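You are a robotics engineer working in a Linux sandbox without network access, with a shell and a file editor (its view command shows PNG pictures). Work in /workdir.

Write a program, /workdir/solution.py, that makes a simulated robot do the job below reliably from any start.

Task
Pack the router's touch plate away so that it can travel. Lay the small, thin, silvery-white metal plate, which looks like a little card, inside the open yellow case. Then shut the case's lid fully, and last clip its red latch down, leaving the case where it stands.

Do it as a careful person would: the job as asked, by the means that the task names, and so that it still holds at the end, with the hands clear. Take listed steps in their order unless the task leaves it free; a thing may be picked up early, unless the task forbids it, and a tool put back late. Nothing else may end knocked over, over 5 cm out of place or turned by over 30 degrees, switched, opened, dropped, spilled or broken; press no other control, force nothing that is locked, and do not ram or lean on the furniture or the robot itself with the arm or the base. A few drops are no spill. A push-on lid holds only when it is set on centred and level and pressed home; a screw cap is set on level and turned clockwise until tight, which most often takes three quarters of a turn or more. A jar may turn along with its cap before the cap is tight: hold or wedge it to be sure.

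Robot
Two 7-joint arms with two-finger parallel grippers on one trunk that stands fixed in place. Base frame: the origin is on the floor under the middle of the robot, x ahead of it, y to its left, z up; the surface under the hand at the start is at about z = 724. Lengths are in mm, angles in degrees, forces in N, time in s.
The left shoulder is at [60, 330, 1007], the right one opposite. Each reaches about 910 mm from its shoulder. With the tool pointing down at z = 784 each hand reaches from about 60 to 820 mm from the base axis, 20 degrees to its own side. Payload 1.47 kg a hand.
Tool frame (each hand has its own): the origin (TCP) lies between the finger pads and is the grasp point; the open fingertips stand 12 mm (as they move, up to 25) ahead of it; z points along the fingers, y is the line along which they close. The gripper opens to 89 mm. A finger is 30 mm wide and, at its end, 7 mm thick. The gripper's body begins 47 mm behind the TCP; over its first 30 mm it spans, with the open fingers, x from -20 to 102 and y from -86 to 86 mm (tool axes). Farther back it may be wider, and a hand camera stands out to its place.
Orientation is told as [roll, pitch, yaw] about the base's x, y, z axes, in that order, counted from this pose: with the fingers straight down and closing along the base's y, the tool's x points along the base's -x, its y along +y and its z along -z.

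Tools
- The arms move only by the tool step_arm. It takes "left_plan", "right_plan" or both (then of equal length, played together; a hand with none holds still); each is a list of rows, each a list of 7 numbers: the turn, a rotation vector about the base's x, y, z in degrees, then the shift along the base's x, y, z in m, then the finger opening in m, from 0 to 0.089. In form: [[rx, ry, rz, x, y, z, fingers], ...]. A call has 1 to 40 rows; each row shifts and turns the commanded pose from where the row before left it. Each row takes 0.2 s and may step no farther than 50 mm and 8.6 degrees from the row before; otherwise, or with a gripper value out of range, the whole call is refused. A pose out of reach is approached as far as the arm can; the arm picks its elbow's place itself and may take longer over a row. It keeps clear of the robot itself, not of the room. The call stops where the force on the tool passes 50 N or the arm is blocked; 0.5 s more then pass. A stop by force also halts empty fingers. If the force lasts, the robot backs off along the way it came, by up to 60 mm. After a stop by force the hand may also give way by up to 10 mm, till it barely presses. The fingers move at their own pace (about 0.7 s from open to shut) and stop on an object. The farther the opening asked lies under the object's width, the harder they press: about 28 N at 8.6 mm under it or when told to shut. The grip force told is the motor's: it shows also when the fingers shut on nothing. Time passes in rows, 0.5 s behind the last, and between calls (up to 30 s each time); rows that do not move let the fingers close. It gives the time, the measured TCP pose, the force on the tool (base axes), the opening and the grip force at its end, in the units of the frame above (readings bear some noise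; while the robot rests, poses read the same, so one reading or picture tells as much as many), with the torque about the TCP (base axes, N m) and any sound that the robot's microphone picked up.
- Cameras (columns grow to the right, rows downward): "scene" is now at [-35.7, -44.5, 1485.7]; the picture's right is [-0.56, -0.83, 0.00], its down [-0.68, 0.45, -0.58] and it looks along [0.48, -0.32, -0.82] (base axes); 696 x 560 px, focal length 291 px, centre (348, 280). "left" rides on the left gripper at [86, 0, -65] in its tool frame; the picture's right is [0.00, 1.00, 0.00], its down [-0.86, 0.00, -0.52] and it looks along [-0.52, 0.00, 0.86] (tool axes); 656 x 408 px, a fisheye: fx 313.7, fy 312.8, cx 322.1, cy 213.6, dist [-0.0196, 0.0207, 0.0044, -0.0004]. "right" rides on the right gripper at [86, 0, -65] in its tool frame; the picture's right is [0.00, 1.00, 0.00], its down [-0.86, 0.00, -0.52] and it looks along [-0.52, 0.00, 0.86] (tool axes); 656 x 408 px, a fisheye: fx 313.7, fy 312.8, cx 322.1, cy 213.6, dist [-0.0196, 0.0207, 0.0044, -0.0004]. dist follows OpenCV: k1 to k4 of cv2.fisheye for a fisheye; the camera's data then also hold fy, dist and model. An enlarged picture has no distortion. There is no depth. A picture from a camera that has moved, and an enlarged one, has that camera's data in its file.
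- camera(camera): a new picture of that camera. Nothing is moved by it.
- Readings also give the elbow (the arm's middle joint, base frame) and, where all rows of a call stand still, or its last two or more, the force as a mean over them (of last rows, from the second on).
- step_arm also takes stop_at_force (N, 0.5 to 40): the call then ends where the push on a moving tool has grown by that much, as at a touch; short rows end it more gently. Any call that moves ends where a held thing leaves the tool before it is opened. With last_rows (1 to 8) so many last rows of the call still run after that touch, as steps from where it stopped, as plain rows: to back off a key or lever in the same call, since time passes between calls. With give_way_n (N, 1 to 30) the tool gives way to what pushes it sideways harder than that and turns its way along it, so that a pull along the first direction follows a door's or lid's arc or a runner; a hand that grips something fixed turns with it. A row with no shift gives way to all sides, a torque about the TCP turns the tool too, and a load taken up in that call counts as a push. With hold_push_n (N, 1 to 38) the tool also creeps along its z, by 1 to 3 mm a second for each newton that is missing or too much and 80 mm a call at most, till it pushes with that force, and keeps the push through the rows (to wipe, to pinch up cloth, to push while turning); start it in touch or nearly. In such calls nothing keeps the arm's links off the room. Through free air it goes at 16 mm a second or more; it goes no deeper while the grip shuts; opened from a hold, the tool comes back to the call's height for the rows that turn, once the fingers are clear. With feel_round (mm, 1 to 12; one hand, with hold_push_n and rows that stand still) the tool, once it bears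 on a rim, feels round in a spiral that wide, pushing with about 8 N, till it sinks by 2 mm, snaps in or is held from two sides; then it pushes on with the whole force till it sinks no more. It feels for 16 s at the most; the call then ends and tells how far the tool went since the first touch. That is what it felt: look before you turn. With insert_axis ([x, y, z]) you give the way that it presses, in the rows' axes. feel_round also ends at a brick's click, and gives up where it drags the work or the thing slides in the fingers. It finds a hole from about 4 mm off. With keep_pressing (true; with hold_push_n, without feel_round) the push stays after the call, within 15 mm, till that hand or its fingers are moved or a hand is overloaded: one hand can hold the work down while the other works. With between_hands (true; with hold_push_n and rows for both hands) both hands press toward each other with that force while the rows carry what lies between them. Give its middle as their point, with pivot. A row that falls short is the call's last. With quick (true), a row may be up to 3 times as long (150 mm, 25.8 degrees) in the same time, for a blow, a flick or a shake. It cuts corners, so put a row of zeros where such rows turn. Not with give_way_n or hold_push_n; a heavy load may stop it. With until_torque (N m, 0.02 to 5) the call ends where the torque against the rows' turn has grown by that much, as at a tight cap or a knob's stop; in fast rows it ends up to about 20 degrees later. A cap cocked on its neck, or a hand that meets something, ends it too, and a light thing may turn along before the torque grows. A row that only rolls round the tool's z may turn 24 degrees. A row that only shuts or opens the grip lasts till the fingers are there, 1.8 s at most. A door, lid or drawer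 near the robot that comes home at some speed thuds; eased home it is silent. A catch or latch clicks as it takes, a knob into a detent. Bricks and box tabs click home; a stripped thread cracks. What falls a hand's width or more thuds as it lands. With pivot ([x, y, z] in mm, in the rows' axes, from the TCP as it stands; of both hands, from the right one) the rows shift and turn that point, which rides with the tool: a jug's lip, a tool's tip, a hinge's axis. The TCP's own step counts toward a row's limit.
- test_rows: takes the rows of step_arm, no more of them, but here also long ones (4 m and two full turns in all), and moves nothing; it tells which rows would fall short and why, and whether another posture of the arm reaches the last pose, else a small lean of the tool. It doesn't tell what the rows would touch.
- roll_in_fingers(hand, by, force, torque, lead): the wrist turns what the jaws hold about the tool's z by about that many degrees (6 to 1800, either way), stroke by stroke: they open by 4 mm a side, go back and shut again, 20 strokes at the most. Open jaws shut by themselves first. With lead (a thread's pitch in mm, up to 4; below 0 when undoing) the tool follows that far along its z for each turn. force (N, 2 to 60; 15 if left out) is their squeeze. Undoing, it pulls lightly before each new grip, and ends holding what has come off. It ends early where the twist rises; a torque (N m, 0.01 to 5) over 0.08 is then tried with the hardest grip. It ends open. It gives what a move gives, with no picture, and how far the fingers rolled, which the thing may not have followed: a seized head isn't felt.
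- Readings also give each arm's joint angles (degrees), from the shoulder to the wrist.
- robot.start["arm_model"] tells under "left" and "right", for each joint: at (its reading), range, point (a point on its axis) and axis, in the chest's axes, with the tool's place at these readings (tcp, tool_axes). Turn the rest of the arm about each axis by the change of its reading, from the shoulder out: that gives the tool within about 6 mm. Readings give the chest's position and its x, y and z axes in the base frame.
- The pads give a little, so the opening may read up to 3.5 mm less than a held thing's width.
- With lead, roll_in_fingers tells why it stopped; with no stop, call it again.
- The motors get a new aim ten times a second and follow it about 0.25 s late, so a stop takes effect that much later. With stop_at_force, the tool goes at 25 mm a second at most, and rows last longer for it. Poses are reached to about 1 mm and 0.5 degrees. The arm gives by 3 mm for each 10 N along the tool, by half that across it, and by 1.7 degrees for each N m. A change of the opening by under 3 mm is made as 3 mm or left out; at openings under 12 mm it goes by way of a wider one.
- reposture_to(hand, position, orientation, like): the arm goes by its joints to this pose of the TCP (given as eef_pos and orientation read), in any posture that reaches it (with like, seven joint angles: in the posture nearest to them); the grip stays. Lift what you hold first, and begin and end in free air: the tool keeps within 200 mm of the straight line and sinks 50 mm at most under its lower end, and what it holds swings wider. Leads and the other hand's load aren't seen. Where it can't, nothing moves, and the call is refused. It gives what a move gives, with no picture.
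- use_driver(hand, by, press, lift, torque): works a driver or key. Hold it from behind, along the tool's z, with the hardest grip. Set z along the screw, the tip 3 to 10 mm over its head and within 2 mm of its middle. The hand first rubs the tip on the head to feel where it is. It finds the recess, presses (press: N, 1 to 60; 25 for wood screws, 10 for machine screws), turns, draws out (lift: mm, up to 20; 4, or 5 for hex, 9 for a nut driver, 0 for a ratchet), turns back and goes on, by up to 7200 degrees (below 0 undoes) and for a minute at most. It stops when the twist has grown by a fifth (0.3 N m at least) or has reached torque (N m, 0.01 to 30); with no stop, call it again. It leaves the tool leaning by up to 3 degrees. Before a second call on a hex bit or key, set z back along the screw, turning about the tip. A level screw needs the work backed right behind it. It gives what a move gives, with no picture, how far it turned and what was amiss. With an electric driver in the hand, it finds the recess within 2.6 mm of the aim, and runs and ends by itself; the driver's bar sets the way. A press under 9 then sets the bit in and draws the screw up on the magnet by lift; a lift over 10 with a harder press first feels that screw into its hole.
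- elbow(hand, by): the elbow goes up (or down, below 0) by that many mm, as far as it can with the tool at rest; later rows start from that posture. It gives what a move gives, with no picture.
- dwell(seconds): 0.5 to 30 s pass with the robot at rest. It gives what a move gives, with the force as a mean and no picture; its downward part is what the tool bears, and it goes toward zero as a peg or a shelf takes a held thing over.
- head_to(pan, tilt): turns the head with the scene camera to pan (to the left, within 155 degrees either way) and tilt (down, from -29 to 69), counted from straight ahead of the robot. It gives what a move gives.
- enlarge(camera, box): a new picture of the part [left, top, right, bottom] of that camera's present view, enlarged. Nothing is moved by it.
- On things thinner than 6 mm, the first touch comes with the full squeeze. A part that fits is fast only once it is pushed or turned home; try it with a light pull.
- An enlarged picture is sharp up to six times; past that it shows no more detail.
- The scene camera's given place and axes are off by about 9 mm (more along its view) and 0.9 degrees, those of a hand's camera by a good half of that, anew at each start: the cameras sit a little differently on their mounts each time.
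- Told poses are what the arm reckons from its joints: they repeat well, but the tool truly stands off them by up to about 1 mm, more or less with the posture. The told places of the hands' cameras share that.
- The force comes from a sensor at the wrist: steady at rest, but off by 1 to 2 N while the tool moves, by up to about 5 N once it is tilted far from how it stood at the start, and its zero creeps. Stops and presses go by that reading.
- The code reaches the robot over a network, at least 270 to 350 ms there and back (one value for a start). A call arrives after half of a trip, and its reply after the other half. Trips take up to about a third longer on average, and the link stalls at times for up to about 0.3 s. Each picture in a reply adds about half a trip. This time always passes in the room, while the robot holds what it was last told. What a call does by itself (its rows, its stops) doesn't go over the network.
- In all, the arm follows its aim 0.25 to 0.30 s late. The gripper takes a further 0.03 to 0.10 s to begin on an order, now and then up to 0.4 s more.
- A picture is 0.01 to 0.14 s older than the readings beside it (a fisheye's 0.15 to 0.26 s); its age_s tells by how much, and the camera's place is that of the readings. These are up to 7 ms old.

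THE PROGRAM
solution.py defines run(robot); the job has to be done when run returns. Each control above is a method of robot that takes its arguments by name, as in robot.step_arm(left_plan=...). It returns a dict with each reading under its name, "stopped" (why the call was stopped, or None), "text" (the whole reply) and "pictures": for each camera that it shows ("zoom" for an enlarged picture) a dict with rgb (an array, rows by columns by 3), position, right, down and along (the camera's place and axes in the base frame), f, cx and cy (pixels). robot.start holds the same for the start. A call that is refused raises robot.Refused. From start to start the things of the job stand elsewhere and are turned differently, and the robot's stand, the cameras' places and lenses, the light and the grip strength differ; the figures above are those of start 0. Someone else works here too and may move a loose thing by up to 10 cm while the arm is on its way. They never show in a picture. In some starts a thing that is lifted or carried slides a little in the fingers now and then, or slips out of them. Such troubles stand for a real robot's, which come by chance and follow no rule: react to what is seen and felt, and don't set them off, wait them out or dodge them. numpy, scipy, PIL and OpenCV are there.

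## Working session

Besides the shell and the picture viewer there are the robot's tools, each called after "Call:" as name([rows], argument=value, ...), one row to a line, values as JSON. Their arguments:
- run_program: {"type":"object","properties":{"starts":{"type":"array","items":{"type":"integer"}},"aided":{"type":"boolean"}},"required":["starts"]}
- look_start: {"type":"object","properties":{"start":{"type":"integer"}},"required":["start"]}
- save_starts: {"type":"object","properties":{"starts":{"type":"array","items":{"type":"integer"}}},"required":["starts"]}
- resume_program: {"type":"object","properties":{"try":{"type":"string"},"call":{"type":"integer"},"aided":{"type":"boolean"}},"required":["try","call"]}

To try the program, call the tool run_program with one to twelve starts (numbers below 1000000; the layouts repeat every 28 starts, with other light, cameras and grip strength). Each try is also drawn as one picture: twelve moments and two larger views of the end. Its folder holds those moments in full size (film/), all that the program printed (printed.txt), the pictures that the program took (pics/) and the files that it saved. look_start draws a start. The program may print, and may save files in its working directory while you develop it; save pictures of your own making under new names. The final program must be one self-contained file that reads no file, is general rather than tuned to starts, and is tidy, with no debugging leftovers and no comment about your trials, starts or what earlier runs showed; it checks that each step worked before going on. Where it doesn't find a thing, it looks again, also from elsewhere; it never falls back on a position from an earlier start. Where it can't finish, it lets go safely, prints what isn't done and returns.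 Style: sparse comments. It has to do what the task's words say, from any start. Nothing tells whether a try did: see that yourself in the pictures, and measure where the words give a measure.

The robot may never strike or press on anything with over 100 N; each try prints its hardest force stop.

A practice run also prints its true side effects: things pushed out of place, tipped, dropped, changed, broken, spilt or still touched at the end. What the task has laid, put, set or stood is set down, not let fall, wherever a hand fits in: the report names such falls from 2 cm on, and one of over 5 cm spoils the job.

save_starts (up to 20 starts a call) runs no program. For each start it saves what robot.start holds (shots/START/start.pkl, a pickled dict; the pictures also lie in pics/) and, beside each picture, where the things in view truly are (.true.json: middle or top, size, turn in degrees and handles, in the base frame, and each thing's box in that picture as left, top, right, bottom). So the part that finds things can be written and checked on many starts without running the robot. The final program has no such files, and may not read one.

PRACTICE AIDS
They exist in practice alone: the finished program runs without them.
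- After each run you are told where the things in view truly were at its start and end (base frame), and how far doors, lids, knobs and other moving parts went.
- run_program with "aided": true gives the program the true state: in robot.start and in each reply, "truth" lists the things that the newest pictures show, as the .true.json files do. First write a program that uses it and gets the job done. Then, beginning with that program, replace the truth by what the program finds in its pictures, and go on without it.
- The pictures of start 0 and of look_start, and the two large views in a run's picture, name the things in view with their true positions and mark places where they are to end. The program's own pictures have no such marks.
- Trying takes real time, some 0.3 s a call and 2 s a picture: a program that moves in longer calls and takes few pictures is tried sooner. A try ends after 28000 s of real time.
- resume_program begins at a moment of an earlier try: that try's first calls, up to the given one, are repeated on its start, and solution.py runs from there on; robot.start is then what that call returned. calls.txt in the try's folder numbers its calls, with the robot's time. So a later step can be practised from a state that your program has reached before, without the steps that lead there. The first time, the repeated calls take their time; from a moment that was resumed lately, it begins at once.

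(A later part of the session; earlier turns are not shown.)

```bash
cd /workdir; cat dev/p1.py dev/p1b.py
```

```text
"""Lay the touch plate in the yellow case, shut the lid and clip the red latch."""
import itertools
from collections import namedtuple
from contextlib import suppress

import cv2
import numpy as np
from scipy.optimize import least_squares
from scipy.spatial.transform import Rotation

X, Y, Z = np.eye(3)
HANDS = ("left", "right")
CAMERAS = ("scene",) + HANDS
TABLE = 724.0
AREA = np.array([[150.0, 780.0], [-620.0, 560.0]])
PLATE_LENGTH, PLATE_WIDTH, PLATE_HEIGHT = 60.0, 25.0, 3.0

# Case frame: origin on the table under its middle, x from hinge to latch.
# Lid frame: origin on the hinge, with the same axes while the lid is shut.
HINGE = np.array([-77, 0, 63.0])
CASE_FLOOR = 4.0
LID_OPEN, LID_BALANCED = 105.0, 73.0

Plate = namedtuple("Plate", "evidence place yaw")
Plan = namedtuple("Plan", "cost hand option way joints")


def turn(axis, degrees):
    return Rotation.from_rotvec(np.multiply.outer(degrees, axis), degrees=True).as_matrix()


def wrap(degrees, period=360):
    return (degrees + period / 2) % period - period / 2


def shell(rings, steps=4):
    """Points round one half of the case, from (inset, height) pairs."""
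    angles = np.radians(np.arange(4)[:, None] * 90 + np.linspace(0, 90, steps))
    corners = np.array([[1, 1], [-1, 1], [-1, -1], [1, -1]])[:, None] * [63, 48]
    arcs = np.stack([np.cos(angles), np.sin(angles)], -1)
    return np.array([[*p, z] for inset, z in rings for p in (corners + (12 - inset) * arcs).reshape(-1, 2)])


BODY_SHELL = shell([(10, 0), (3, 3), (0, 10), (0, 63)])
LID_SHELL = shell([(0, 1), (0, 29), (2, 34), (7, 36)]) + 78 * X
BODY_CORE, LID_CORE = shell([(6, 6), (4, 59)], 2), shell([(4, 5), (6, 30)], 2) + 78 * X


class Case:
    def __init__(self, x, y, yaw, lid, table=TABLE):
        self.origin, self.yaw, self.lid = np.array([x, y, table]), yaw, lid
        self.axes = turn(Z, yaw)

    def at(self, points):
        return self.origin + np.asarray(points, float) @ self.axes.T

    def on_lid(self, points, lid=None):
        return self.at(HINGE + np.asarray(points, float) @ turn(Y, self.lid if lid is None else lid))

    def local(self, points):
        return (points - self.origin) @ self.axes

    def contains(self, points):
        return (abs(self.local(points)[..., :2]) < [72, 57]).all(-1)


class View:
    """A picture with its camera; `fix` is how far the camera is off its told pose."""

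    def __init__(self, name, picture):
        self.name, self.fix = name, np.zeros(6)
        self.origin = np.array(picture["position"], float)
        self.axes = np.array([picture[k] for k in ("right", "down", "along")], float)
        self.focal = np.array([picture["f"], picture.get("fy", picture["f"])], float)
        self.centre = np.array([picture["cx"], picture["cy"]], float) - 0.5
        self.dist = np.array(picture["dist"], float) if "dist" in picture else None
        self.rgb = cv2.GaussianBlur(np.array(picture["rgb"], np.float32), (0, 0), 0.7)
        hue, saturation, value = cv2.split(cv2.cvtColor(self.rgb, cv2.COLOR_RGB2HSV))
        yellow = (hue > 29) & (hue < 67) & (saturation > 0.59) & (value > 45)
        self.yellow = cv2.morphologyEx(yellow.astype(np.float32), cv2.MORPH_OPEN, np.ones((3, 3)))

    def placed(self, fix):
        axes = Rotation.from_rotvec(fix[3:], degrees=True).as_matrix().T @ self.axes
        return self.origin + fix[:3] @ self.axes, axes

    def bend(self, angle):
        return angle * np.polyval([*self.dist[::-1], 1], angle ** 2)

    def project(self, points):
        origin, axes = self.placed(self.fix)
        local = (points - origin) @ axes.T
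        if self.dist is None:
            scale = 1 / np.maximum(local[..., 2], 1e-3)
        else:
            radius = np.maximum(np.hypot(local[..., 0], local[..., 1]), 1e-9)
            scale = self.bend(np.arctan2(radius, local[..., 2])) / radius
        return self.centre + self.focal * local[..., :2] * scale[..., None]

    def rays(self, pixels):
        flat = (pixels - self.centre) / self.focal
        radius = np.maximum(np.linalg.norm(flat, axis=1), 1e-9)
        angles = np.linspace(0, 1.5, 300)
        angle = np.arctan(radius) if self.dist is None else np.interp(radius, self.bend(angles), angles)
        return np.c_[flat * (np.sin(angle) / radius)[:, None], np.cos(angle)]

    def sample(self, image, points):
        return cv2.remap(image, self.project(points).clip(-9, 9999).astype(np.float32), None, cv2.INTER_LINEAR)

    def yellow_edges(self):
        """Rays through the borders of the yellow regions, to a fraction of a pixel."""
        contours = cv2.findContours(self.yellow.astype(np.uint8), cv2.RETR_LIST, cv2.CHAIN_APPROX_NONE)[0]
        pixels = np.vstack([np.zeros((0, 2), int)] + [c[::3, 0] for c in contours if len(c) > 30])
        pixels = pixels[((pixels > 3) & (pixels < np.array(self.yellow.shape[::-1]) - 4)).all(1)]
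        if not len(pixels):
            return np.zeros((0, 3))
        slope = np.gradient(cv2.GaussianBlur(self.yellow, (0, 0), 2))
        normal = -np.stack(slope[::-1], -1)[pixels[:, 1], pixels[:, 0]]
        normal /= np.linalg.norm(normal, axis=1, keepdims=True) + 1e-9
        steps = np.arange(-2.5, 4.1, 0.5)
        across = (pixels[:, None] + steps[:, None] * normal[:, None]).astype(np.float32)
        chroma = self.rgb @ np.float32([0.5, 0.5, -1])
        fall = np.maximum(-np.diff(cv2.remap(chroma, across, None, cv2.INTER_LINEAR)), 1e-3) ** 3
        return self.rays(pixels + normal * (fall @ (steps[1:] + 0.15) / fall.sum(1))[:, None])


def silhouette_gap(view, rays, case, fix):
    """Pixels by which each ray passes outside the case's silhouette."""
    origin, axes = view.placed(fix)
    ahead = axes @ (case.at(70 * Z) - origin)
    side = np.cross(Y, ahead)
    facing = np.array([v / np.linalg.norm(v) for v in (side, np.cross(ahead, side), ahead)])

    def flatten(local):
        local = local @ facing.T
        return local[:, :2] / np.maximum(local[:, 2:], 0.2 * np.linalg.norm(local, axis=1, keepdims=True))

    points, gaps = flatten(rays), []
    for part in (case.at(BODY_SHELL), case.on_lid(LID_SHELL)):
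        corners = flatten((part - origin) @ axes.T)
        hull = corners[cv2.convexHull((corners * 1000).astype(np.float32), returnPoints=False)[:, 0]]
        normal = (np.roll(hull, -1, 0) - hull)[:, ::-1] * [1, -1]
        normal /= np.linalg.norm(normal, axis=1, keepdims=True) + 1e-12
        gaps.append((points @ normal.T - (hull * normal).sum(1)).max(1))
    return np.minimum(*gaps) * view.focal[0]


def vote_for_case(views, yaws):
    """For each lid angle and yaw, the place at which most of the case falls on yellow."""
    step, pad = 10.0, 20
    xs, ys = (np.arange(lo - pad * step, hi + pad * step, step) for lo, hi in AREA)
    grid = np.stack(np.meshgrid(TABLE + step * np.arange(24), xs, ys, indexing="ij"), -1)[..., [1, 2, 0]]
    volume = sum(view.sample(cv2.GaussianBlur(view.yellow, (0, 0), 3), grid.reshape(-1, len(ys), 3))
                 for view in views).reshape(grid.shape[:3])
    nx, ny = len(xs) - 2 * pad, len(ys) - 2 * pad
    for lid, yaw in itertools.product((LID_OPEN, LID_BALANCED, 0), yaws):
        case = Case(0, 0, yaw, lid, 0)
        cells = np.round(np.vstack([case.at(BODY_CORE), case.on_lid(LID_CORE)]) / step).astype(int)
        votes = sum(volume[k, i:i + nx, j:j + ny] for i, j, k in cells + [pad, pad, 0])
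        i, j = np.unravel_index(votes.argmax(), votes.shape)
        yield np.array([xs[i + pad], ys[j + pad], yaw, lid])


class CaseTracker:
    """Estimates the case (x, y, yaw, lid, table height) together with the cameras' mounting errors."""

    def __init__(self):
        self.state = np.r_[0, 0, 0, LID_OPEN, TABLE, np.zeros(18)]
        mounts = [3.5, 3.5, 7, 0.55, 0.55, 0.55] + 2 * [2.3, 2.3, 4.7, 0.3, 0.3, 0.3]
        self.cov = np.diag(np.r_[np.ones(4), 1.5, mounts] ** 2)
        self.case = None

    def fix(self, name, state=None):
        return (self.state if state is None else state)[5:].reshape(3, 6)[CAMERAS.index(name)]

    def felt_table(self, height):
        gain = self.cov[4] / (self.cov[4, 4] + 1e-3)
        self.state = self.state + gain * (height - self.state[4])
        self.cov = self.cov - np.outer(gain, self.cov[4])
        self.case = Case(*self.state[:5])

    def turned_lid(self, lid):
        self.state[3] = lid
        self.cov = self.cov + np.diag(np.r_[4, 4, 1.5, 2, np.zeros(19)] ** 2)
        self.case = Case(*self.state[:5])

    def gaps(self, state, views, edges):
        case = Case(*state[:5])
        return [silhouette_gap(v, e, case, self.fix(v.name, state)) for v, e in zip(views, edges)]

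    def fit(self, views, edges, state, prior, cov, scales):
        whiten = np.linalg.inv(np.linalg.cholesky(cov))
        for scale in scales:
            near = [e[abs(g) < 4 * scale] for e, g in zip(edges, self.gaps(state, views, edges))]

            def residuals(step):
                gap = np.concatenate(self.gaps(state + step, views, near)) / scale
                return np.r_[0.4 * np.sign(gap) * np.sqrt(np.log1p(gap ** 2)), whiten @ (state + step - prior)]

            result = least_squares(residuals, np.zeros(len(state)), x_scale=np.diag(cov) ** 0.5, max_nfev=8)
            state = state + result.x
        support = [np.exp(-g ** 2 / 2).sum() for g in self.gaps(state, views, edges)]
        return state, np.linalg.inv(result.jac.T @ result.jac), support, result.cost

    def update(self, views):
        """Returns whether the views show the case."""
        for view in views:
            view.fix = self.fix(view.name)
        edges = [view.yellow_edges() for view in views]
        yaws = np.arange(0, 360, 10) if self.case is None else self.case.yaw + np.arange(-60, 61, 10)
        guesses = [np.r_[pose, self.state[4:]] for pose in vote_for_case(views, yaws)]
        guesses.sort(key=lambda s: -np.exp(-(np.concatenate(self.gaps(s, views, edges)) / 8) ** 2).sum())
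        moved = self.cov + np.diag(np.r_[30, 30, 15, 15, np.zeros(19)] ** 2)
        fits = [self.fit(views, edges, s, s, moved, (6, 2.5, 1)) for s in guesses[:3] + [self.state]]
        state, cov, support, cost = max(fits, key=lambda fit: sum(fit[2]))
        if sum(support) < 60:
            return False
        self.support = support
        if self.case is not None:
            still = self.fit(views, edges, state, self.state, self.cov + np.diag(np.r_[.3, .3, .1, .2, np.zeros(19)] ** 2), (1,))
            if still[3] < cost + 8:
                state, cov = still[:2]
        self.state, self.cov, self.case = state, cov, Case(*state[:5])
        for view in views:
            view.fix = self.fix(view.name)
        return True


def level_grid(middle, span, height, step):
    offsets = np.arange(-span / 2, span / 2 + 1e-6, step)
    return np.stack(np.broadcast_arrays(middle[0] + offsets, middle[1] + offsets[:, None], height), -1)


def find_plates(view, grid, step, case):
    """Pale, plate-sized rectangles on a level grid: (score, x, y, yaw), best first."""
    size, length, width = len(grid), PLATE_LENGTH / step, PLATE_WIDTH / step
    flat = view.sample(view.rgb, grid)
    light = flat.max(-1) > 70
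    hidden = cv2.dilate(view.sample(view.yellow, grid), np.ones((int(10 / step) | 1,) * 2)) * ~case.contains(grid)
    layers = np.dstack([light & (flat.min(-1) > 0.55 * flat.max(-1)), light, hidden]).astype(np.float32)
    flat = np.log(flat + 20)

    def box(image, wide, high):
        return cv2.blur(image, (int(wide) | 1, int(high) | 1))

    def shifted(image, dx, dy):
        return cv2.warpAffine(image, np.float32([[1, 0, dx], [0, 1, dy]]), (size, size))

    def norm(image):
        return np.sqrt(cv2.transform(image * image, np.full((1, 3), 1 / 3)))

    best, best_yaw = np.zeros((size, size), np.float32), np.zeros((size, size))
    for yaw in np.arange(0.0, 180, 4):
        rotation = cv2.getRotationMatrix2D(((size - 1) / 2,) * 2, yaw, 1)
        image = cv2.warpAffine(flat, rotation, (size, size))
        pale, light, hidden = cv2.split(cv2.warpAffine(layers, rotation, (size, size)))
        dx, dy = (cv2.Sobel(image, cv2.CV_32F, *order, scale=1 / (8 * step)) * (1 - hidden[..., None])
                  for order in ((1, 0), (0, 1)))
        strength = np.hypot(norm(dx), norm(dy))
        contrast = 0.004 + cv2.dilate(strength, np.ones((int(6 / step) | 1,) * 2))
        slack = np.ones(int(3 / step) | 1)
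        sides = cv2.dilate(norm(box(dy / contrast[..., None], 0.27 * length, 0)), slack[:, None])
        ends = cv2.dilate(norm(box(dx / contrast[..., None], 0, 0.75 * width)), slack[None])
        edges = [shifted(np.maximum(sides, hidden / 2), s * 0.3 * length, t * width / 2) for s in (-1, 0, 1) for t in (-1, 1)]
        edges += 2 * [shifted(np.maximum(ends, hidden / 2), s * length / 2, 0) for s in (-1, 1)]
        onward = [shifted(sides, s * 0.73 * length, t * width / 2) for s in (-1, 1) for t in (-1, 1)]
        onward += [shifted(ends, s * length / 2, t * 1.1 * width) for s in (-1, 1) for t in (-1, 1)]
        inside = box(strength / contrast, 0.8 * length, 0.4 * width)
        score = np.mean(np.sqrt(edges), 0) ** 2 - 0.7 * np.mean(onward, 0) - 0.4 * inside
        score *= box(pale, 0.8 * length, 0.6 * width) * box(light, 1.25 * length, 1.6 * width) ** 2
        score = cv2.warpAffine(score, rotation, (size, size), flags=cv2.WARP_INVERSE_MAP | cv2.INTER_LINEAR)
        best_yaw[score > best] = yaw
        best = np.maximum(best, score)
    rows, cols = np.nonzero((best == cv2.dilate(best, np.ones((int(width) | 1,) * 2))) & (best > 0.2))
    return sorted(zip(best[rows, cols], *grid[rows, cols, :2].T, best_yaw[rows, cols]), reverse=True)


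def sight_plates(views, middle, span, step, case):
    """Rows of (evidence, x, y, yaw, distance from the camera)."""
    grid = level_grid(middle, span, case.origin[2] + PLATE_HEIGHT, step)
    return [(score - 0.2, x, y, yaw, np.linalg.norm(view.origin - [x, y, TABLE]))
            for view in views for score, x, y, yaw in find_plates(view, grid, step, case)[:8]]


def merge_sightings(sightings, case):
    """One plate for each sighting, with the evidence of all that agree with it; best first."""
    found, plates = np.array(sightings), []
    for _, x, y, yaw, _ in sightings:
        same = found[(np.hypot(*(found[:, 1:3] - [x, y]).T) < 18) & (abs(wrap(found[:, 3] - yaw, 180)) < 13)]
        weights = same[:, 0] / same[:, 4] ** 2
        place = np.r_[np.average(same[:, 1:3], 0, weights), case.origin[2]]
        if ((AREA[:, 0] < place[:2]) & (place[:2] < AREA[:, 1])).all():
            yaw += np.average(wrap(same[:, 3] - yaw, 180), 0, weights)
            plates.append(Plate(same[:, 0].sum(), place + CASE_FLOOR * case.contains(place) * Z, yaw))
    return sorted(plates, key=lambda plate: -plate.evidence)


class Clutter:
    """A map of where no camera sees bare table."""
    STEP = 10.0

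    def __init__(self, views):
        self.grid = level_grid(AREA.mean(1), 1600, TABLE + 10, self.STEP)
        bare = []
        for view in views:
            flat = view.sample(view.rgb, self.grid)
            bright = np.percentile(flat.max(-1)[50:110, 50:110], 80)
            table = (flat.min(-1) > 0.62 * flat.max(-1)) & (flat.max(-1) > 0.62 * bright)
            bare.append(cv2.erode(table.astype(np.float32), np.ones((3, 3))))
        self.map = cv2.GaussianBlur(1 - np.max(bare, 0), (0, 0), 1)

    def at(self, points):
        cells = np.round((points[..., :2] - self.grid[0, 0, :2]) / self.STEP).astype(int).clip(0, len(self.map) - 1)
        return self.map[cells[..., 1], cells[..., 0]]
```

```bash
cd /workdir; cat dev/p2.py
```

```text
DOWN = np.diag([-1.0, 1.0, -1.0])
TRAVEL_HEIGHT, GATE_RADIUS = TABLE + 350, 220.0
MAST = np.array([[0, 0, z, 60] for z in range(800, 1500, 80)])


def tip_length(opening):
    """How far the fingertips stand ahead of the TCP."""
    return np.interp(opening, [0, 25, 40, 60, 89], [24.5, 24.9, 24.4, 20.8, 12])


def hand_spheres(opening):
    """The gripper, camera and wrist as (x, y, z, radius) in the tool frame; the fingertips come first."""
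    half, tip = opening / 2, tip_length(opening)
    pairs = [(8, half + 4, tip - 7, 7), (-8, half + 4, tip - 7, 7), (7, half + 7, tip - 22, 10),
             (-7, half + 7, tip - 22, 10), (0, half + 5, tip - 44, 15), (0, 25 + 0.85 * half, -43, 15),
             (0, 42 + 0.72 * half, -50 - 0.35 * half, 16), (0, 26, -78, 33), (0, 18, -112, 43),
             (-34, 10, -105, 30), (86, 6, -73, 27)]
    singles = [(55, 0, -100, 24), (0, 0, -160, 50), (0, 0, -205, 52)]
    return np.array([(x, s * y, z, r) for x, y, z, r in pairs for s in (-1, 1)] + singles)


def box_distance(points, low, high):
    beyond = np.maximum(np.subtract(low, points), points - high)
    return np.linalg.norm(np.maximum(beyond, 0), axis=-1) + np.minimum(beyond.max(-1), 0)


def case_distance(case, lid, points):
    local = case.local(points)
    on_lid = (local - HINGE) @ turn(Y, lid).T
    parts = [np.maximum(box_distance(local, (-75, -60, 0), (75, 60, 63)), -box_distance(local, (-72, -57, 3), (72, 57, 999))),
             box_distance(on_lid, (2, -60, 0), (153, 60, 36)), box_distance(on_lid, (22, -7, 36), (133, 7, 68))]
    if lid > 0:
        parts.append(box_distance(on_lid, (153, -17, 4), (199, 17, 22)))
    return np.min(parts, 0)


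class Arm:
    """Kinematics for many postures at once."""

    def __init__(self, start, hand):
        model = start["arm_model"][hand]
        chest, origin = np.array(start["chest axes"], float), np.array(start["chest position"], float)
        self.zero, self.limits = np.array(model["at"], float), np.array(model["range"], float)
        self.limits[3, 0] = 22  # the elbow is straight here
        self.points, self.tcp = (np.array(model[key]) @ chest + origin for key in ("point", "tcp"))
        self.axes = np.array(model["axis"]) @ chest
        self.axes /= np.linalg.norm(self.axes, axis=1, keepdims=True)
        self.tool = Rotation.from_matrix((np.array(model["tool_axes"]) @ chest).T).as_matrix()
        self.shoulder, self.side = self.points[0], np.sign(self.points[0, 1])

    def forward(self, joints):
        rotation, shift, points, axes = np.tile(np.eye(3), (len(joints), 1, 1)), 0, [], []
        for point, axis, angles in zip(self.points, self.axes, (joints - self.zero).T):
            points.append(rotation @ point + shift)
            axes.append(rotation @ axis)
            rotation = rotation @ turn(axis, angles)
            shift = points[-1] - rotation @ point
        return rotation @ self.tcp + shift, rotation @ self.tool, np.stack(points, 1), np.stack(axes, 1)

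    def solve(self, positions, rotations, joints, rounds):
        """Postures near the given ones with the elbow kept on top, and how far they miss in mm."""
        for _ in range(rounds):
            tcp, tool, points, axes = self.forward(joints)
            error = np.c_[(positions - tcp) / 300, np.cross(tool, rotations, axis=1).sum(2) / 2]
            jacobian = np.dstack([np.cross(axes, tcp[:, None] - points) / 300, axes])
            normal = jacobian @ jacobian.transpose(0, 2, 1) + np.diag([1e-3, 1e-3, 0.02, 1e-3, 1e-3, 1e-3, 1e-3])
            step = np.degrees(np.linalg.solve(normal, jacobian @ error[..., None])[..., 0])
            joints = (joints + step / np.maximum(1, abs(step).max(1, keepdims=True) / 25)).clip(*self.limits.T)
        return joints, 300 * np.linalg.norm(error, axis=1)

    def upright(self, positions, rotations):
        """The plain elbow-up postures for poses with the tool straight down."""
        bearing, heading = (np.degrees(np.arctan2(v[:, 1], v[:, 0])) for v in (positions - self.shoulder, rotations[:, :, 0]))
        joints = np.tile([0.0, -50, 0, 140, 0, 90, 0], (len(positions), 1))
        joints[:, 0], joints[:, 6] = -self.side * bearing, self.side * wrap(heading - bearing)
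        return self.solve(positions, rotations, joints, 10)[0]

    def spheres(self, joints, opening):
        tcp, tool, points, _ = self.forward(joints)
        hand, along = hand_spheres(opening), np.linspace(0, 1, 5)[:, None]
        links = [points[:, [a]] * (1 - along) + points[:, [b]] * along for a, b in ((0, 3), (3, 5))]
        centres = np.concatenate([tcp[:, None] + hand[:, :3] @ tool.transpose(0, 2, 1), *links], 1)
        return centres, np.r_[hand[:, 3], np.full(6, 70), 62, 58, 58, 58]

    def gate(self, position, rotation):
        """A pose high and near the shoulder from which to reach out to the given one."""
        bearing = (position - self.shoulder) * [1, 1, 0]
        place = self.shoulder * [1, 1, 0] + GATE_RADIUS * bearing / np.linalg.norm(bearing) + TRAVEL_HEIGHT * Z
        twist = rotation @ DOWN
        return place, turn(Z, np.degrees(np.arctan2(twist[1, 0] - twist[0, 1], twist[0, 0] + twist[1, 1]))) @ DOWN

    def lookout(self, spot, twist):
        """A pose high over a spot, or as near to it as is easy."""
        x, y, _ = spot - self.shoulder
        bearing = np.degrees(np.arctan2(y, x))
        place = self.shoulder * [1, 1, 0] + turn(Z, bearing) @ [np.clip(np.hypot(x, y), 250, 560), 0, TRAVEL_HEIGHT]
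        return place, turn(Z, bearing + 180 + twist) @ DOWN

    def way_in(self, position, rotation, lid, standoff=70):
        """The gate, a pose overhead, and a pose a little back along the tool."""
        height = TABLE + (325 if lid > 10 else 225)
        back = position - np.clip(height - position[2], 0, standoff) * rotation[:, 2]
        over = np.r_[back[:2], max(back[2], height)]
        wrist = over - 247 * rotation[:, 2] - self.shoulder
        over[:2] -= wrist[:2] * max(0, 1 - np.sqrt(max(680 ** 2 - wrist[2] ** 2, 1)) / np.linalg.norm(wrist[:2]))
        return [self.gate(over, rotation), (over, rotation), (back, rotation)]


def way_costs(arm, ways, opening, case, lids, clutter, others, joints, nearness):
    """What each way costs in strain and nearness (inf: impassable), and the postures at its poses."""
    positions, rotations = (np.array([[pose[i] for pose in way] for way in ways]) for i in (0, 1))
    lids = np.broadcast_to(lids, positions.shape[1])
    joints = arm.upright(positions[:, 0], rotations[:, 0]) if joints is None else np.tile(joints, (len(ways), 1))
    costs, postures = np.zeros(len(ways)), [joints.copy()]
    for k in range(len(lids) - 1):
        live = np.flatnonzero(np.isfinite(costs))
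        if not len(live):
            break
        shift = positions[live, k + 1] - positions[live, k]
        spin = Rotation.from_matrix(rotations[live, k + 1] @ rotations[live, k].transpose(0, 2, 1)).as_rotvec()
        length = np.maximum(np.linalg.norm(shift, axis=1), 150 * np.linalg.norm(spin, axis=1))
        worst, steps = np.zeros(len(live)), int(length.max() / 30) + 1
        for t in np.arange(1, steps + 1) / steps:
            rotation = Rotation.from_rotvec(t * spin).as_matrix() @ rotations[live, k]
            posture, miss = arm.solve(positions[live, k] + t * shift, rotation, joints[live], 5)
            centres, radii = arm.spheres(posture, opening)
            gap = case_distance(case, lids[k] + t * (lids[k + 1] - lids[k]), centres) - radii
            gap[:, :8] += nearness  # how much closer the fingers may come
            apart = np.linalg.norm(centres[:, 12:, None] - others[:, :3], axis=-1) - radii[12:, None] - others[:, 3]
            gap, apart = gap.min(1), apart.min((1, 2))
            slack = np.minimum(posture - arm.limits[:, 0], arm.limits[:, 1] - posture).min(1)
            swing = abs(posture - joints[live]).max(1)
            low = ((TABLE + 115 - centres[..., 2] + radii) / 40).clip(0.03, 1)
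            cost = (3 * np.exp(-gap / 8) + 3 * np.exp(-apart / 25) + 4 * np.exp(-slack / 8) + (swing / 30) ** 2
                    + 0.5 * (low * clutter.at(centres))[:, :-10].sum(1))
            cost[(miss > 2) | (gap < 0) | (apart < 0) | (slack < 3)] = np.inf
            worst, joints[live] = np.maximum(worst, cost), posture
        costs[live] += worst + length / 400
        postures.append(joints.copy())
    return costs, np.stack(postures, 1)


def pinch_pose(place, yaw, opening):
    """The hand upright with its fingertips at a place."""
    return place + tip_length(opening) * Z, turn(Z, yaw) @ DOWN


def carry_way(case, start, width, detour, early, place, yaw):
    """Level from a pose by a halt outside the case to over a place (case frame), then down onto it."""
    end, height = case.at(place), start[0][2] - tip_length(width)
    heading = np.degrees(np.arctan2(-start[1][1, 0], -start[1][0, 0]))
    swing = wrap(case.yaw + yaw - heading)
    if detour is None:
        early = max(0, 1 - 130 / max(np.linalg.norm((end - start[0])[:2]), 1))
        halt = start[0] + early * (end - start[0])
    else:
        halt = case.at(detour)
    return [start, pinch_pose(np.r_[halt[:2], height], heading + early * swing, width),
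            pinch_pose(np.r_[end[:2], height], heading + swing, width), pinch_pose(end, heading + swing, width)]


def edge_pose(case, lid, side, facing, lean):
    """The hand astride the lid's front edge, beside the latch."""
    rotation = case.axes @ turn(Y, -lid) @ turn(Z, side * lean) @ turn(Y, 90) @ turn(Z, facing) @ DOWN
    return case.on_lid([151, side * 39, 18.5], lid), rotation


def handle_pose(case, lid, facing, pitch, lean):
    """The hand on the lid's handle, its fingers closing across the bar."""
    rotation = case.axes @ turn(Y, -lid) @ turn(X, lean) @ turn(Y, pitch) @ turn(Z, facing) @ DOWN
    return case.on_lid([98, 0, 60.5], lid) - 14 * rotation[:, 2], rotation


def poke_pose(case, point, twist, pitch, lean):
    """The shut hand leaning away from the case, the foremost corner of its fingers at a point (case frame)."""
    outward = case.axes @ turn(Z, 180 if point[0] > 0 else 0)
    rotation = outward @ turn(X, lean) @ turn(Y, -pitch) @ turn(Z, twist) @ DOWN
    corners = np.array([[x, s * y, z] for x in (-15, 15) for s in (-1, 1) for y, z in ((7, 24.5), (14, 14.5))]) @ rotation.T
    return case.at(point) - np.average(corners, 0, np.exp(corners @ outward[:, 0])), rotation


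LOOKOUTS = [np.array([430, y, TABLE]) for y in (130, -130)]
OUTLINE = np.array([(x * PLATE_LENGTH / 2, y * PLATE_WIDTH / 2, 0) for x in (-1, 0, 1) for y in (-1, 1)])
PINCHES = [(PLATE_WIDTH, 44, (0, 180)), (PLATE_LENGTH, 76, (90, 270))]  # width, opening, turns of the hand
RELEASE = 11.0
DETOURS = [(None, 0)] + [(turn(Z, angle) @ [radius, 0, 0] - 30 * X, early)
                           for angle in range(-120, 121, 40) for radius in (190, 270) for early in (0, 1)]
CARRIES = [(*detour, (depth, 0, CASE_FLOOR), yaw) for detour in DETOURS for depth in (5, 22) for yaw in range(0, 360, 30)]
CARRIES += [(None, 0, (10, side, CASE_FLOOR), yaw) for side in (-12, 12) for yaw in range(0, 360, 30)]
EDGE_GRIPS = list(itertools.product((-1, 1), (90, 270), (-15, 0, 15, 30)))
HANDLE_GRIPS = list(itertools.product((0, 180), range(10, 81, 10), (-24, -12, 0, 12, 24)))
POKES = list(itertools.product((-60, -30, 0, 30, 60), (8, 15, 25), (-20, -10, 0, 10, 20)))
DRAGS = list(itertools.product([(along, across, PLATE_HEIGHT) for along in (0, -16, 16) for across in (0, -11, 11)],
                               range(0, 360, 30)))
RETREATS = list(itertools.product((70, 35, 0), [0 * X] + [turn(Z, angle) @ (140 * X) for angle in range(0, 360, 45)]))
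BACKSTOP = (-79, 0, 36)
FOLD = [(113, 0, 100), (110, 0, 75), (107, 0, 60), (101, 0, 49), (94, 0, 41), (88, 0, 38)]
```

```bash
cd /workdir; cat dev/p3.py
```

```text
class Setback(Exception):
    """A step did not go as planned."""


def other(hand):
    return HANDS[hand == "left"]


def cheapest(plans):
    return sorted(plans, key=lambda plan: plan.cost)


class Hands:
    """Moves the arms; each goes out from its parking place through a gate and comes back through one."""

    def __init__(self, robot):
        self.robot, self.reading = robot, robot.start
        self.arms = {hand: Arm(robot.start, hand) for hand in HANDS}
        self.opening = dict.fromkeys(HANDS, 89.0)
        self.out, self.clicked = [], False

    def read(self, hand, key):
        return np.array(self.reading[f"{hand}_{key}"], float)

    def pose(self, hand):
        angles = Rotation.from_euler("xyz", self.read(hand, "orientation"), degrees=True)
        return self.read(hand, "eef_pos"), angles.as_matrix() @ DOWN

    def obstacles(self, hand, joints=None):
        """An arm and the head's mast as spheres."""
        joints = self.read(hand, "joint angles") if joints is None else joints
        centres, radii = self.arms[hand].spheres(joints[None], 0)
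        return np.vstack([np.c_[centres[0], radii][12:], MAST])

    def row(self, hand, shift=(0, 0, 0), spin=(0, 0, 0)):
        return np.r_[spin, np.divide(shift, 1000), self.opening[hand] / 1000].tolist()

    def rows(self, hand, way, step):
        rows, (position, rotation) = [], self.pose(hand)
        for goal, aim in way:
            spin = Rotation.from_matrix(aim @ rotation.T).as_rotvec(degrees=True)
            count = int(max(np.linalg.norm(goal - position), 5 * np.linalg.norm(spin)) / step) + 1
            rows += count * [self.row(hand, (goal - position) / count, spin / count)]
            position, rotation = goal, aim
        return rows

    def play(self, plans, **options):
        """Returns why the rows were stopped, if they were."""
        for first in range(0, max(map(len, plans.values())), 40):
            self.reading = self.robot.step_arm(**{hand + "_plan": rows[first:first + 40] for hand, rows in plans.items()},
                                               **options)
            self.clicked |= "click" in str(self.reading.get("heard"))
            if self.reading["stopped"]:
                return self.reading["stopped"]
        return None

    def move(self, hand, way, step=30, **options):
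        stopped = self.play({hand: self.rows(hand, way, step)}, **options)
        if stopped:
            raise Setback(stopped)
        if np.linalg.norm(self.pose(hand)[0] - way[-1][0]) > 8:
            raise Setback(f"the {hand} hand fell short")

    def creep(self, hand, way):
        self.move(hand, way, 5, stop_at_force=7)

    def touch_down(self, hand, pose, early=7):
        """Lowers the hand till it touches, which should be at the pose or at most `early` mm over it."""
        position, rotation = pose
        if not any(self.play({hand: self.rows(hand, [(position + height * Z, rotation)], step)}, stop_at_force=force)
                   for height, step, force in ((7, 5, 6), (-12, 1, 3))):
            raise Setback("nothing was felt under the hand")
        if self.pose(hand)[0][2] > position[2] + early:
            raise Setback("the hand did not get down")

    def fingers(self, hand, opening):
        self.opening[hand] = opening
        self.play({hand: 2 * [self.row(hand)]})

    def holds(self, hand, width):
        return -4 < self.read(hand, "grip_width") - width < 3.5

    def grasp(self, hand, width, what, rise=0.0):
        """Shuts the fingers slowly; the hand rises by that share of what their tips come forward."""
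        rows, wide = [], self.opening[hand]
        for opening in np.linspace(wide, width - 12, 9)[1:]:
            growth = tip_length(max(opening, width)) - tip_length(max(self.opening[hand], width))
            self.opening[hand] = opening
            rows.append(self.row(hand, rise * growth * Z))
        if self.play({hand: rows}) or not self.holds(hand, width):
            self.fingers(hand, wide)
            raise Setback(f"the fingers missed {what}")

    def swing(self, hand, pose):
        joints = self.arms[hand].upright(pose[0][None], pose[1][None])[0]
        angles = Rotation.from_matrix(pose[1] @ DOWN).as_euler("xyz", degrees=True)
        try:
            self.reading = self.robot.reposture_to(hand=hand, position=pose[0].tolist(),
                                                   orientation=angles.tolist(), like=joints.tolist())
        except self.robot.Refused as refusal:
            raise Setback(refusal) from refusal
        if self.reading["stopped"]:
            raise Setback(self.reading["stopped"])

    def in_reach(self, hand, way):
        reply = self.robot.test_rows(**{hand + "_plan": self.rows(hand, way, 200)[:40]})
        return not any("fall short" in key for key in reply)

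    def go_out(self, hand, gate):
        self.out.append(hand)
        self.swing(hand, gate)

    def park(self, hand):
        arm = self.arms[hand]
        place = arm.shoulder * [1, 1, 0] + turn(Z, 45 * arm.side) @ [GATE_RADIUS, 0, TRAVEL_HEIGHT]
        self.swing(hand, (place, turn(Z, -60 * arm.side) @ DOWN))
        self.out = [h for h in self.out if h != hand]
        if self.opening[hand] < 89:
            self.fingers(hand, 89)

    def enter(self, plans, opening):
        """Takes a hand to the start of the first plan that its arm can follow."""
        for plan in plans[:8]:
            with suppress(Setback):
                self.go_out(plan.hand, plan.way[0])
                if self.in_reach(plan.hand, plan.way[1:]):
                    break
            self.park(plan.hand)
        else:
            raise Setback("no way there is in reach")
        self.opening[plan.hand] = opening
        self.move(plan.hand, plan.way[1:3])
        return plan


class Job:
    def __init__(self, robot):
        self.robot, self.hands, self.tracker = robot, Hands(robot), CaseTracker()
        self.views, self.clutter, self.case_seen = [], None, False
        self.last_seen, self.doubts, self.retakes = [], [], 0

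    @property
    def case(self):
        return self.tracker.case

    def look(self):
        self.views = [View(name, self.robot.camera(camera=name)["pictures"][name]) for name in CAMERAS]
        self.case_seen = self.tracker.update(self.views)

    def looks(self, spots=()):
        """Looks from the parking places, then from over one spot after another; yields the views that are new."""
        self.look()
        views = self.views
        self.clutter = Clutter(views)
        yield views
        for spot, twist in itertools.product([*spots, *LOOKOUTS], (0, 110, -110)):
            hand = HANDS[int(spot[1] < 0)]
            arm = self.hands.arms[hand]
            pose = arm.lookout(spot, twist)
            if not self.case_seen:
                self.robot.head_to(pan=float(np.degrees(np.arctan2(spot[1], spot[0]))), tilt=58)
            with suppress(Setback):
                self.hands.go_out(hand, arm.gate(*pose))
                self.hands.move(hand, [pose])
            self.look()
            self.withdraw()
            views = views + [self.views[CAMERAS.index(hand)]]
            self.clutter = Clutter(views)
            yield views[-1:]

    def find_case(self):
        if not any(self.case_seen for _ in self.looks()):
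            raise Setback("the case is not to be seen")

    def case_moved(self, before):
        """Looks again, which also refines the estimate."""
        self.look()
        return (np.linalg.norm(self.case.origin - before.origin) > 12
                or abs(self.case.yaw - before.yaw) > 6 or abs(self.case.lid - before.lid) > 8)

    def check_case(self, before):
        if self.case_moved(before):
            raise Setback("the case has been moved")

    def plans(self, hands, options, build, opening, lids=None, joints=None, others=None, nearness=0):
        found = []
        for hand in hands:
            arm = self.hands.arms[hand]
            ways = [build(arm, *option) for option in options]
            costs, postures = way_costs(arm, ways, opening, self.case, self.case.lid if lids is None else lids,
                                        self.clutter, self.hands.obstacles(other(hand), others), joints, nearness)
            found += [Plan(costs[i], hand, options[i], ways[i], postures[i]) for i in np.flatnonzero(np.isfinite(costs))]
        return cheapest(found)

    def retreat(self, hand):
        """Backs out along the tool, goes up, round the lid if need be, and parks."""
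        hands, lid = self.hands, self.case.lid if self.case else LID_OPEN
        position, rotation = hands.pose(hand)

        def build(arm, standoff, aside):
            back = arm.way_in(position, rotation, lid, standoff)[2]
            gate, over, via = arm.way_in(back[0] + aside, rotation, lid, 0)
            return [(position, rotation), back, via, over, gate]

        plans = self.plans([hand], RETREATS, build, hands.opening[hand], joints=hands.read(hand, "joint angles"),
                           nearness=6) if self.case else []
        plans = cheapest(plan._replace(cost=plan.cost - plan.option[0] / 10 + 2 * any(plan.option[1])) for plan in plans)
        way = plans[0].way if plans else build(hands.arms[hand], *RETREATS[0])
        if hands.play({hand: hands.rows(hand, way[1:2], 15)}):
            raise Setback(f"the {hand} hand is caught")
        hands.move(hand, way[2:])
        hands.park(hand)

    def withdraw(self):
        for hand in 3 * self.hands.out[::-1]:
            with suppress(Setback):
                if hand in self.hands.out:
                    self.retreat(hand)
        if self.hands.out:
            raise Setback("a hand cannot be drawn back")

    def plates_near(self, place, span):
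        return merge_sightings(sight_plates(self.views, place, span, 1.5, self.case), self.case)

    def find_plate(self):
        def belief(plate):
            return (plate.evidence + 0.1 * any(np.linalg.norm(plate.place - p) < 110 for p in self.last_seen)
                    - 0.2 * sum(np.linalg.norm(plate.place - p) < 20 for p in self.doubts))

        sightings, best = [], None
        for views in self.looks(self.last_seen + ([self.case.origin] if self.case else [])):
            if self.case:
                sightings += sight_plates(views, AREA.mean(1), 1200, 2.0, self.case)
                best = max(merge_sightings(sightings, self.case), key=belief, default=None)
                if best and belief(best) > 0.36:
                    break
        if best is None:
            raise Setback("the plate is not to be seen" if self.case else "the case is not to be seen")
        return best

    def close_in(self, hand, plate, pose_at):
        """Comes down on the plate, checking on the way that nothing has moved; `pose_at` gives the pose that touches."""
        case = self.case
        for height, trust in ((45, 1), (12, 0.5)):
            self.check_case(case)
            near = self.plates_near(plate.place, 300)
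            same = [p for p in near if p.evidence > 0.08 and np.linalg.norm(p.place - plate.place) < 15
                    and abs(wrap(p.yaw - plate.yaw, 180)) < 15]
            if same:
                plate = Plate(plate.evidence + same[0].evidence, plate.place + trust * (same[0].place - plate.place),
                              plate.yaw + trust * wrap(same[0].yaw - plate.yaw, 180))
            elif plate.evidence < 0.4 or (near and near[0].evidence > 0.3):
                self.doubts.append(plate.place)
                raise Setback("the plate is not where it was seen")
            position, rotation = pose_at(plate)
            self.hands.creep(hand, [(position + height * Z, rotation)])
        self.hands.touch_down(hand, pose_at(plate))

    def lifted(self, pose):
        """The plate is carried no higher than it must be, in case it slips."""
        return pose[0] + (15 if self.case.contains(pose[0]) else 75) * Z, pose[1]

    def carries(self, hand, start, joints, width):
        """Ways into the case or, failing that, to clear table near it, from where the other hand can go on."""
        def ways(options):
            return self.plans([hand], options, lambda arm, *option: carry_way(self.case, start, width, *option),
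                              width + RELEASE, joints=joints)

        direct = ways(CARRIES)
        if direct:
            return direct
        spots = [np.array([x, y, self.case.origin[2]]) for x in (330, 390, 450) for y in range(-180, 181, 60)]
        spots = [spot for spot in spots if self.clutter.at(level_grid(spot, 100, 0, 10)).max() < 0.2
                 and case_distance(self.case, self.case.lid, spot + 100 * Z) > 100
                 and np.linalg.norm((spot - start[0])[:2]) > 80]
        relays = [(None, 0, self.case.local(spot), yaw) for spot in spots for yaw in range(0, 360, 45)]
        return cheapest(plan._replace(cost=100 + plan.cost + np.linalg.norm(plan.option[2]) / 30)
                        for plan in (ways(relays) if relays else []))

    def picks(self, plate, width, opening, turns):
        def build(arm, twist):
            grip = pinch_pose(plate.place, plate.yaw + twist, opening)
            return arm.way_in(*grip, self.case.lid, 110) + [grip]

        picks = []
        for pick in self.plans(HANDS, [(twist,) for twist in turns], build, opening):
            lifted = self.lifted(pinch_pose(plate.place, plate.yaw + pick.option[0], width))
            onward = self.carries(pick.hand, lifted, pick.joints[2], width)
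            picks += [pick._replace(cost=pick.cost + plan.cost) for plan in onward[:1]]
        return cheapest(picks)

    def drag(self, plate):
        """Slides a plate that cannot be pinched to where it can, under the shut fingertips."""
        case, inside = self.case, self.case.contains(plate.place)
        outline = plate.place + 30 * Z + OUTLINE @ turn(Z, plate.yaw).T

        def room(shift):
            return case_distance(case, case.lid, outline + shift).min()

        def pose_at(plate, offset, twist):
            return pinch_pose(plate.place + turn(Z, plate.yaw) @ offset, plate.yaw + twist, 0)

        if inside:
            shifts = [case.at([depth, 0, CASE_FLOOR]) - plate.place for depth in (12, 25, 0)]
        else:
            shifts = [turn(Z, angle) @ (length * X) for length in (45, 80) for angle in range(0, 360, 30)]
            shifts = [shift for shift in shifts if min(room(t * shift) for t in (0.2, 0.5, 1)) > min(room(0), 5) - 1]
            shifts.sort(key=lambda shift: 150 * self.clutter.at(outline + shift).mean() - min(room(shift), 70))
        for shift in shifts:
            def build(arm, *option):
                position, rotation = pose_at(plate, *option)
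                return arm.way_in(position, rotation, case.lid, 110) + [(position, rotation), (position + shift, rotation)]

            if self.picks(plate._replace(place=plate.place + shift), *PINCHES[0]):
                plans = self.plans(HANDS, DRAGS, build, 0)
                if plans:
                    break
        else:
            raise Setback("the plate is out of reach")
        plan = self.hands.enter(cheapest(p._replace(cost=p.cost + np.hypot(*p.option[0][:2]) / 20) for p in plans), 0)
        self.close_in(plan.hand, plate, lambda plate: pose_at(plate, *plan.option))
        self.last_seen = [plate.place + shift]
        count = int(np.linalg.norm(shift) / 3) + 1
        self.hands.play({plan.hand: 3 * [self.hands.row(plan.hand)] + count * [self.hands.row(plan.hand, shift / count)]},
                        hold_push_n=4)

    def stow_plate(self):
        """A plate that has fallen into the case is taken up again and laid down properly."""
        hands, plate = self.hands, self.find_plate()
        if self.case.contains(plate.place):
            self.retakes += 1
            if self.retakes > 6:
                return True
        for width, opening, turns in PINCHES:
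            picks = self.picks(plate, width, opening, turns)
            if picks:
                break
        else:
            self.drag(plate)
            return False
        pick = hands.enter(picks, opening)
        self.close_in(pick.hand, plate, lambda plate: pinch_pose(plate.place, plate.yaw + pick.option[0], opening))
        floor = hands.pose(pick.hand)[0][2] - tip_length(opening)
        self.doubts.append(plate.place)
        hands.grasp(pick.hand, width, "the plate", 0.7)
        self.doubts = []
        if not self.case.contains(plate.place):
            self.tracker.felt_table(floor)
        self.carry(pick.hand, width)
        hands.play({pick.hand: 8 * [hands.row(pick.hand, 14 * Z)]})
        self.look()
        return any(p.evidence > 0.1 and self.case.contains(p.place) for p in self.plates_near(self.case.origin, 240))

    def carry(self, hand, width):
        """Takes the held plate away and lays it down. If that fails, it is put back."""
        hands, home = self.hands, self.hands.pose(hand)
        trail = [self.lifted(home)]
        try:
            for _ in range(3):
                case = self.case
                plans = self.carries(hand, trail[-1], hands.read(hand, "joint angles"), width)
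                plan = next((plan for plan in plans[:12] if hands.in_reach(hand, plan.way)), None)
                if plan is None:
                    raise Setback("no way for the plate is in reach")
                hands.move(hand, plan.way[:1], 10)
                hands.move(hand, plan.way[1:2], 20)
                trail.append(plan.way[1])
                if not self.case_moved(case):
                    break
            else:
                raise Setback("the case keeps moving")
            over, down = carry_way(self.case, plan.way[0], width, *plan.option)[2:]
            hands.move(hand, [over, (down[0] + min(30, (over[0] - down[0])[2]) * Z, down[1])], 18)
            hands.touch_down(hand, down, 18)
            if not hands.holds(hand, width):
                raise Setback("the plate has slipped from the fingers")
        except Setback:
            if hands.holds(hand, width):
                position, rotation = hands.pose(hand)
                hands.move(hand, [(np.r_[position[:2], trail[0][0][2]], rotation)] + trail[::-1], 20)
                hands.touch_down(hand, home, 18)
            raise
        finally:
            hands.fingers(hand, width + RELEASE)
            self.last_seen = [np.r_[hands.pose(hand)[0][:2], TABLE]]

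    def shut_lid(self):
        """Turns the lid to where it stays up by itself or, from there, eases it shut by its handle."""
        hands = self.hands
        self.find_case()
        case = self.case
        if case.lid < 3:
            return True
        edge, handle = (edge_pose, EDGE_GRIPS, 35.0), (handle_pose, HANDLE_GRIPS, 14.0)
        stages = [(edge, LID_BALANCED), (handle, LID_BALANCED)] if case.lid > 85 else [(handle, 0), (edge, 40)]
        for (grip, options, width), goal in stages:
            arc = np.linspace(case.lid, goal, 4).tolist()

            def build(arm, *option):
                poses = [grip(case, lid, *option) for lid in arc]
                return arm.way_in(*poses[0], arc[0]) + poses + arm.way_in(*poses[-1], goal)[::-1]

            plans = self.plans(HANDS, options, build, width + 28, 3 * arc[:1] + arc + 3 * arc[-1:], nearness=6)
            if plans:
                break
        plan = hands.enter(plans, width + 28)
        self.check_case(case)
        case = self.case
        hands.creep(plan.hand, [grip(case, case.lid, *plan.option)])
        hands.grasp(plan.hand, width, "the lid")
        try:
            angles = np.r_[np.arange(case.lid - 2, goal + 6, -2.5), goal + np.array([5, 3.5, 2.5, 1.8, 1.2, 0.6, 0, -0.5])]
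            hands.move(plan.hand, [grip(case, lid, *plan.option) for lid in angles], 20)
            self.tracker.turned_lid(goal)
        finally:
            hands.fingers(plan.hand, width + 28)
        return False

    def clip_latch(self):
        """One hand backs the case while the other folds the latch down; then both press till it clicks."""
        hands = self.hands
        self.find_case()
        case = self.case
        if case.lid > 3:
            return self.shut_lid()

        def pokes(hand, points, others=None):
            def build(arm, *option):
                poses = [poke_pose(self.case, point, *option) for point in points]
                return arm.way_in(*poses[0], 0) + poses + arm.way_in(*poses[-1], 0)[:0:-1]

            return cheapest(plan._replace(cost=plan.cost + abs(plan.option[0]) / 30)
                            for plan in self.plans([hand], POKES, build, 0, 0, others=others, nearness=6))

        backs = [back._replace(cost=back.cost + push.cost) for hand in HANDS for back in pokes(hand, [BACKSTOP])[:24:2]
                 for push in pokes(other(hand), FOLD[::2] + FOLD[-1:], back.joints[3])[:1]]
        back = hands.enter(cheapest(backs), 0)
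        self.check_case(case)
        hands.creep(back.hand, [poke_pose(self.case, BACKSTOP, *back.option)])
        push = hands.enter(pokes(other(back.hand), FOLD[::2] + FOLD[-1:]), 0)
        self.check_case(case)
        hands.clicked = False
        fold = [poke_pose(self.case, point, *push.option) for point in FOLD]
        hands.creep(push.hand, fold[:1])
        hands.move(push.hand, fold[1:], 4)
        return self.squeeze(back.hand, push.hand)

    def squeeze(self, back, push):
        hands, along = self.hands, self.case.axes[:, 0]

        def close(distance, rows):
            return hands.play({hand: rows * [hands.row(hand, sign * distance / rows * along)] + [hands.row(hand)]
                               for hand, sign in ((back, 1), (push, -1))})

        start = {hand: hands.read(hand, "force") for hand in HANDS}
        travel = 0.0
        try:
            while not hands.clicked and travel < 40:
                force = max(np.linalg.norm(hands.read(hand, "force") - start[hand]) for hand in HANDS)
                if force > 45:
                    break
                travel += 1.2
                if close(1.2, 1):
                    break
        finally:
            close(-travel - 6, 10)
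        return hands.clicked

    def attempt(self, step, tries):
        for _ in range(tries):
            try:
                done = step()
            except (Setback, self.robot.Refused) as trouble:
                print(f"{step.__name__}: {trouble}")
                done = False
            self.withdraw()
            if done:
                return True
        return False


def run(robot):
    job = Job(robot)
    left_to_do = {"the plate is not in the case": (job.stow_plate, 14),
                  "the lid is not shut": (job.shut_lid, 8),
                  "the latch is not clipped": (job.clip_latch, 5)}
    try:
        job.tracker.update([View(name, robot.start["pictures"][name]) for name in CAMERAS])
        try:
            for hand in HANDS:
                job.hands.park(hand)
        except Setback:
            for hand in HANDS[::-1]:
                job.hands.park(hand)
        for name, (step, tries) in list(left_to_do.items()):
            if not job.attempt(step, tries):
                break
            del left_to_do[name]
    except (Setback, robot.Refused) as trouble:
        print(f"Stopped: {trouble}")
    print("Not done: " + "; ".join(left_to_do) if left_to_do else "Done: plate in the case, lid shut, latch clipped.")
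```

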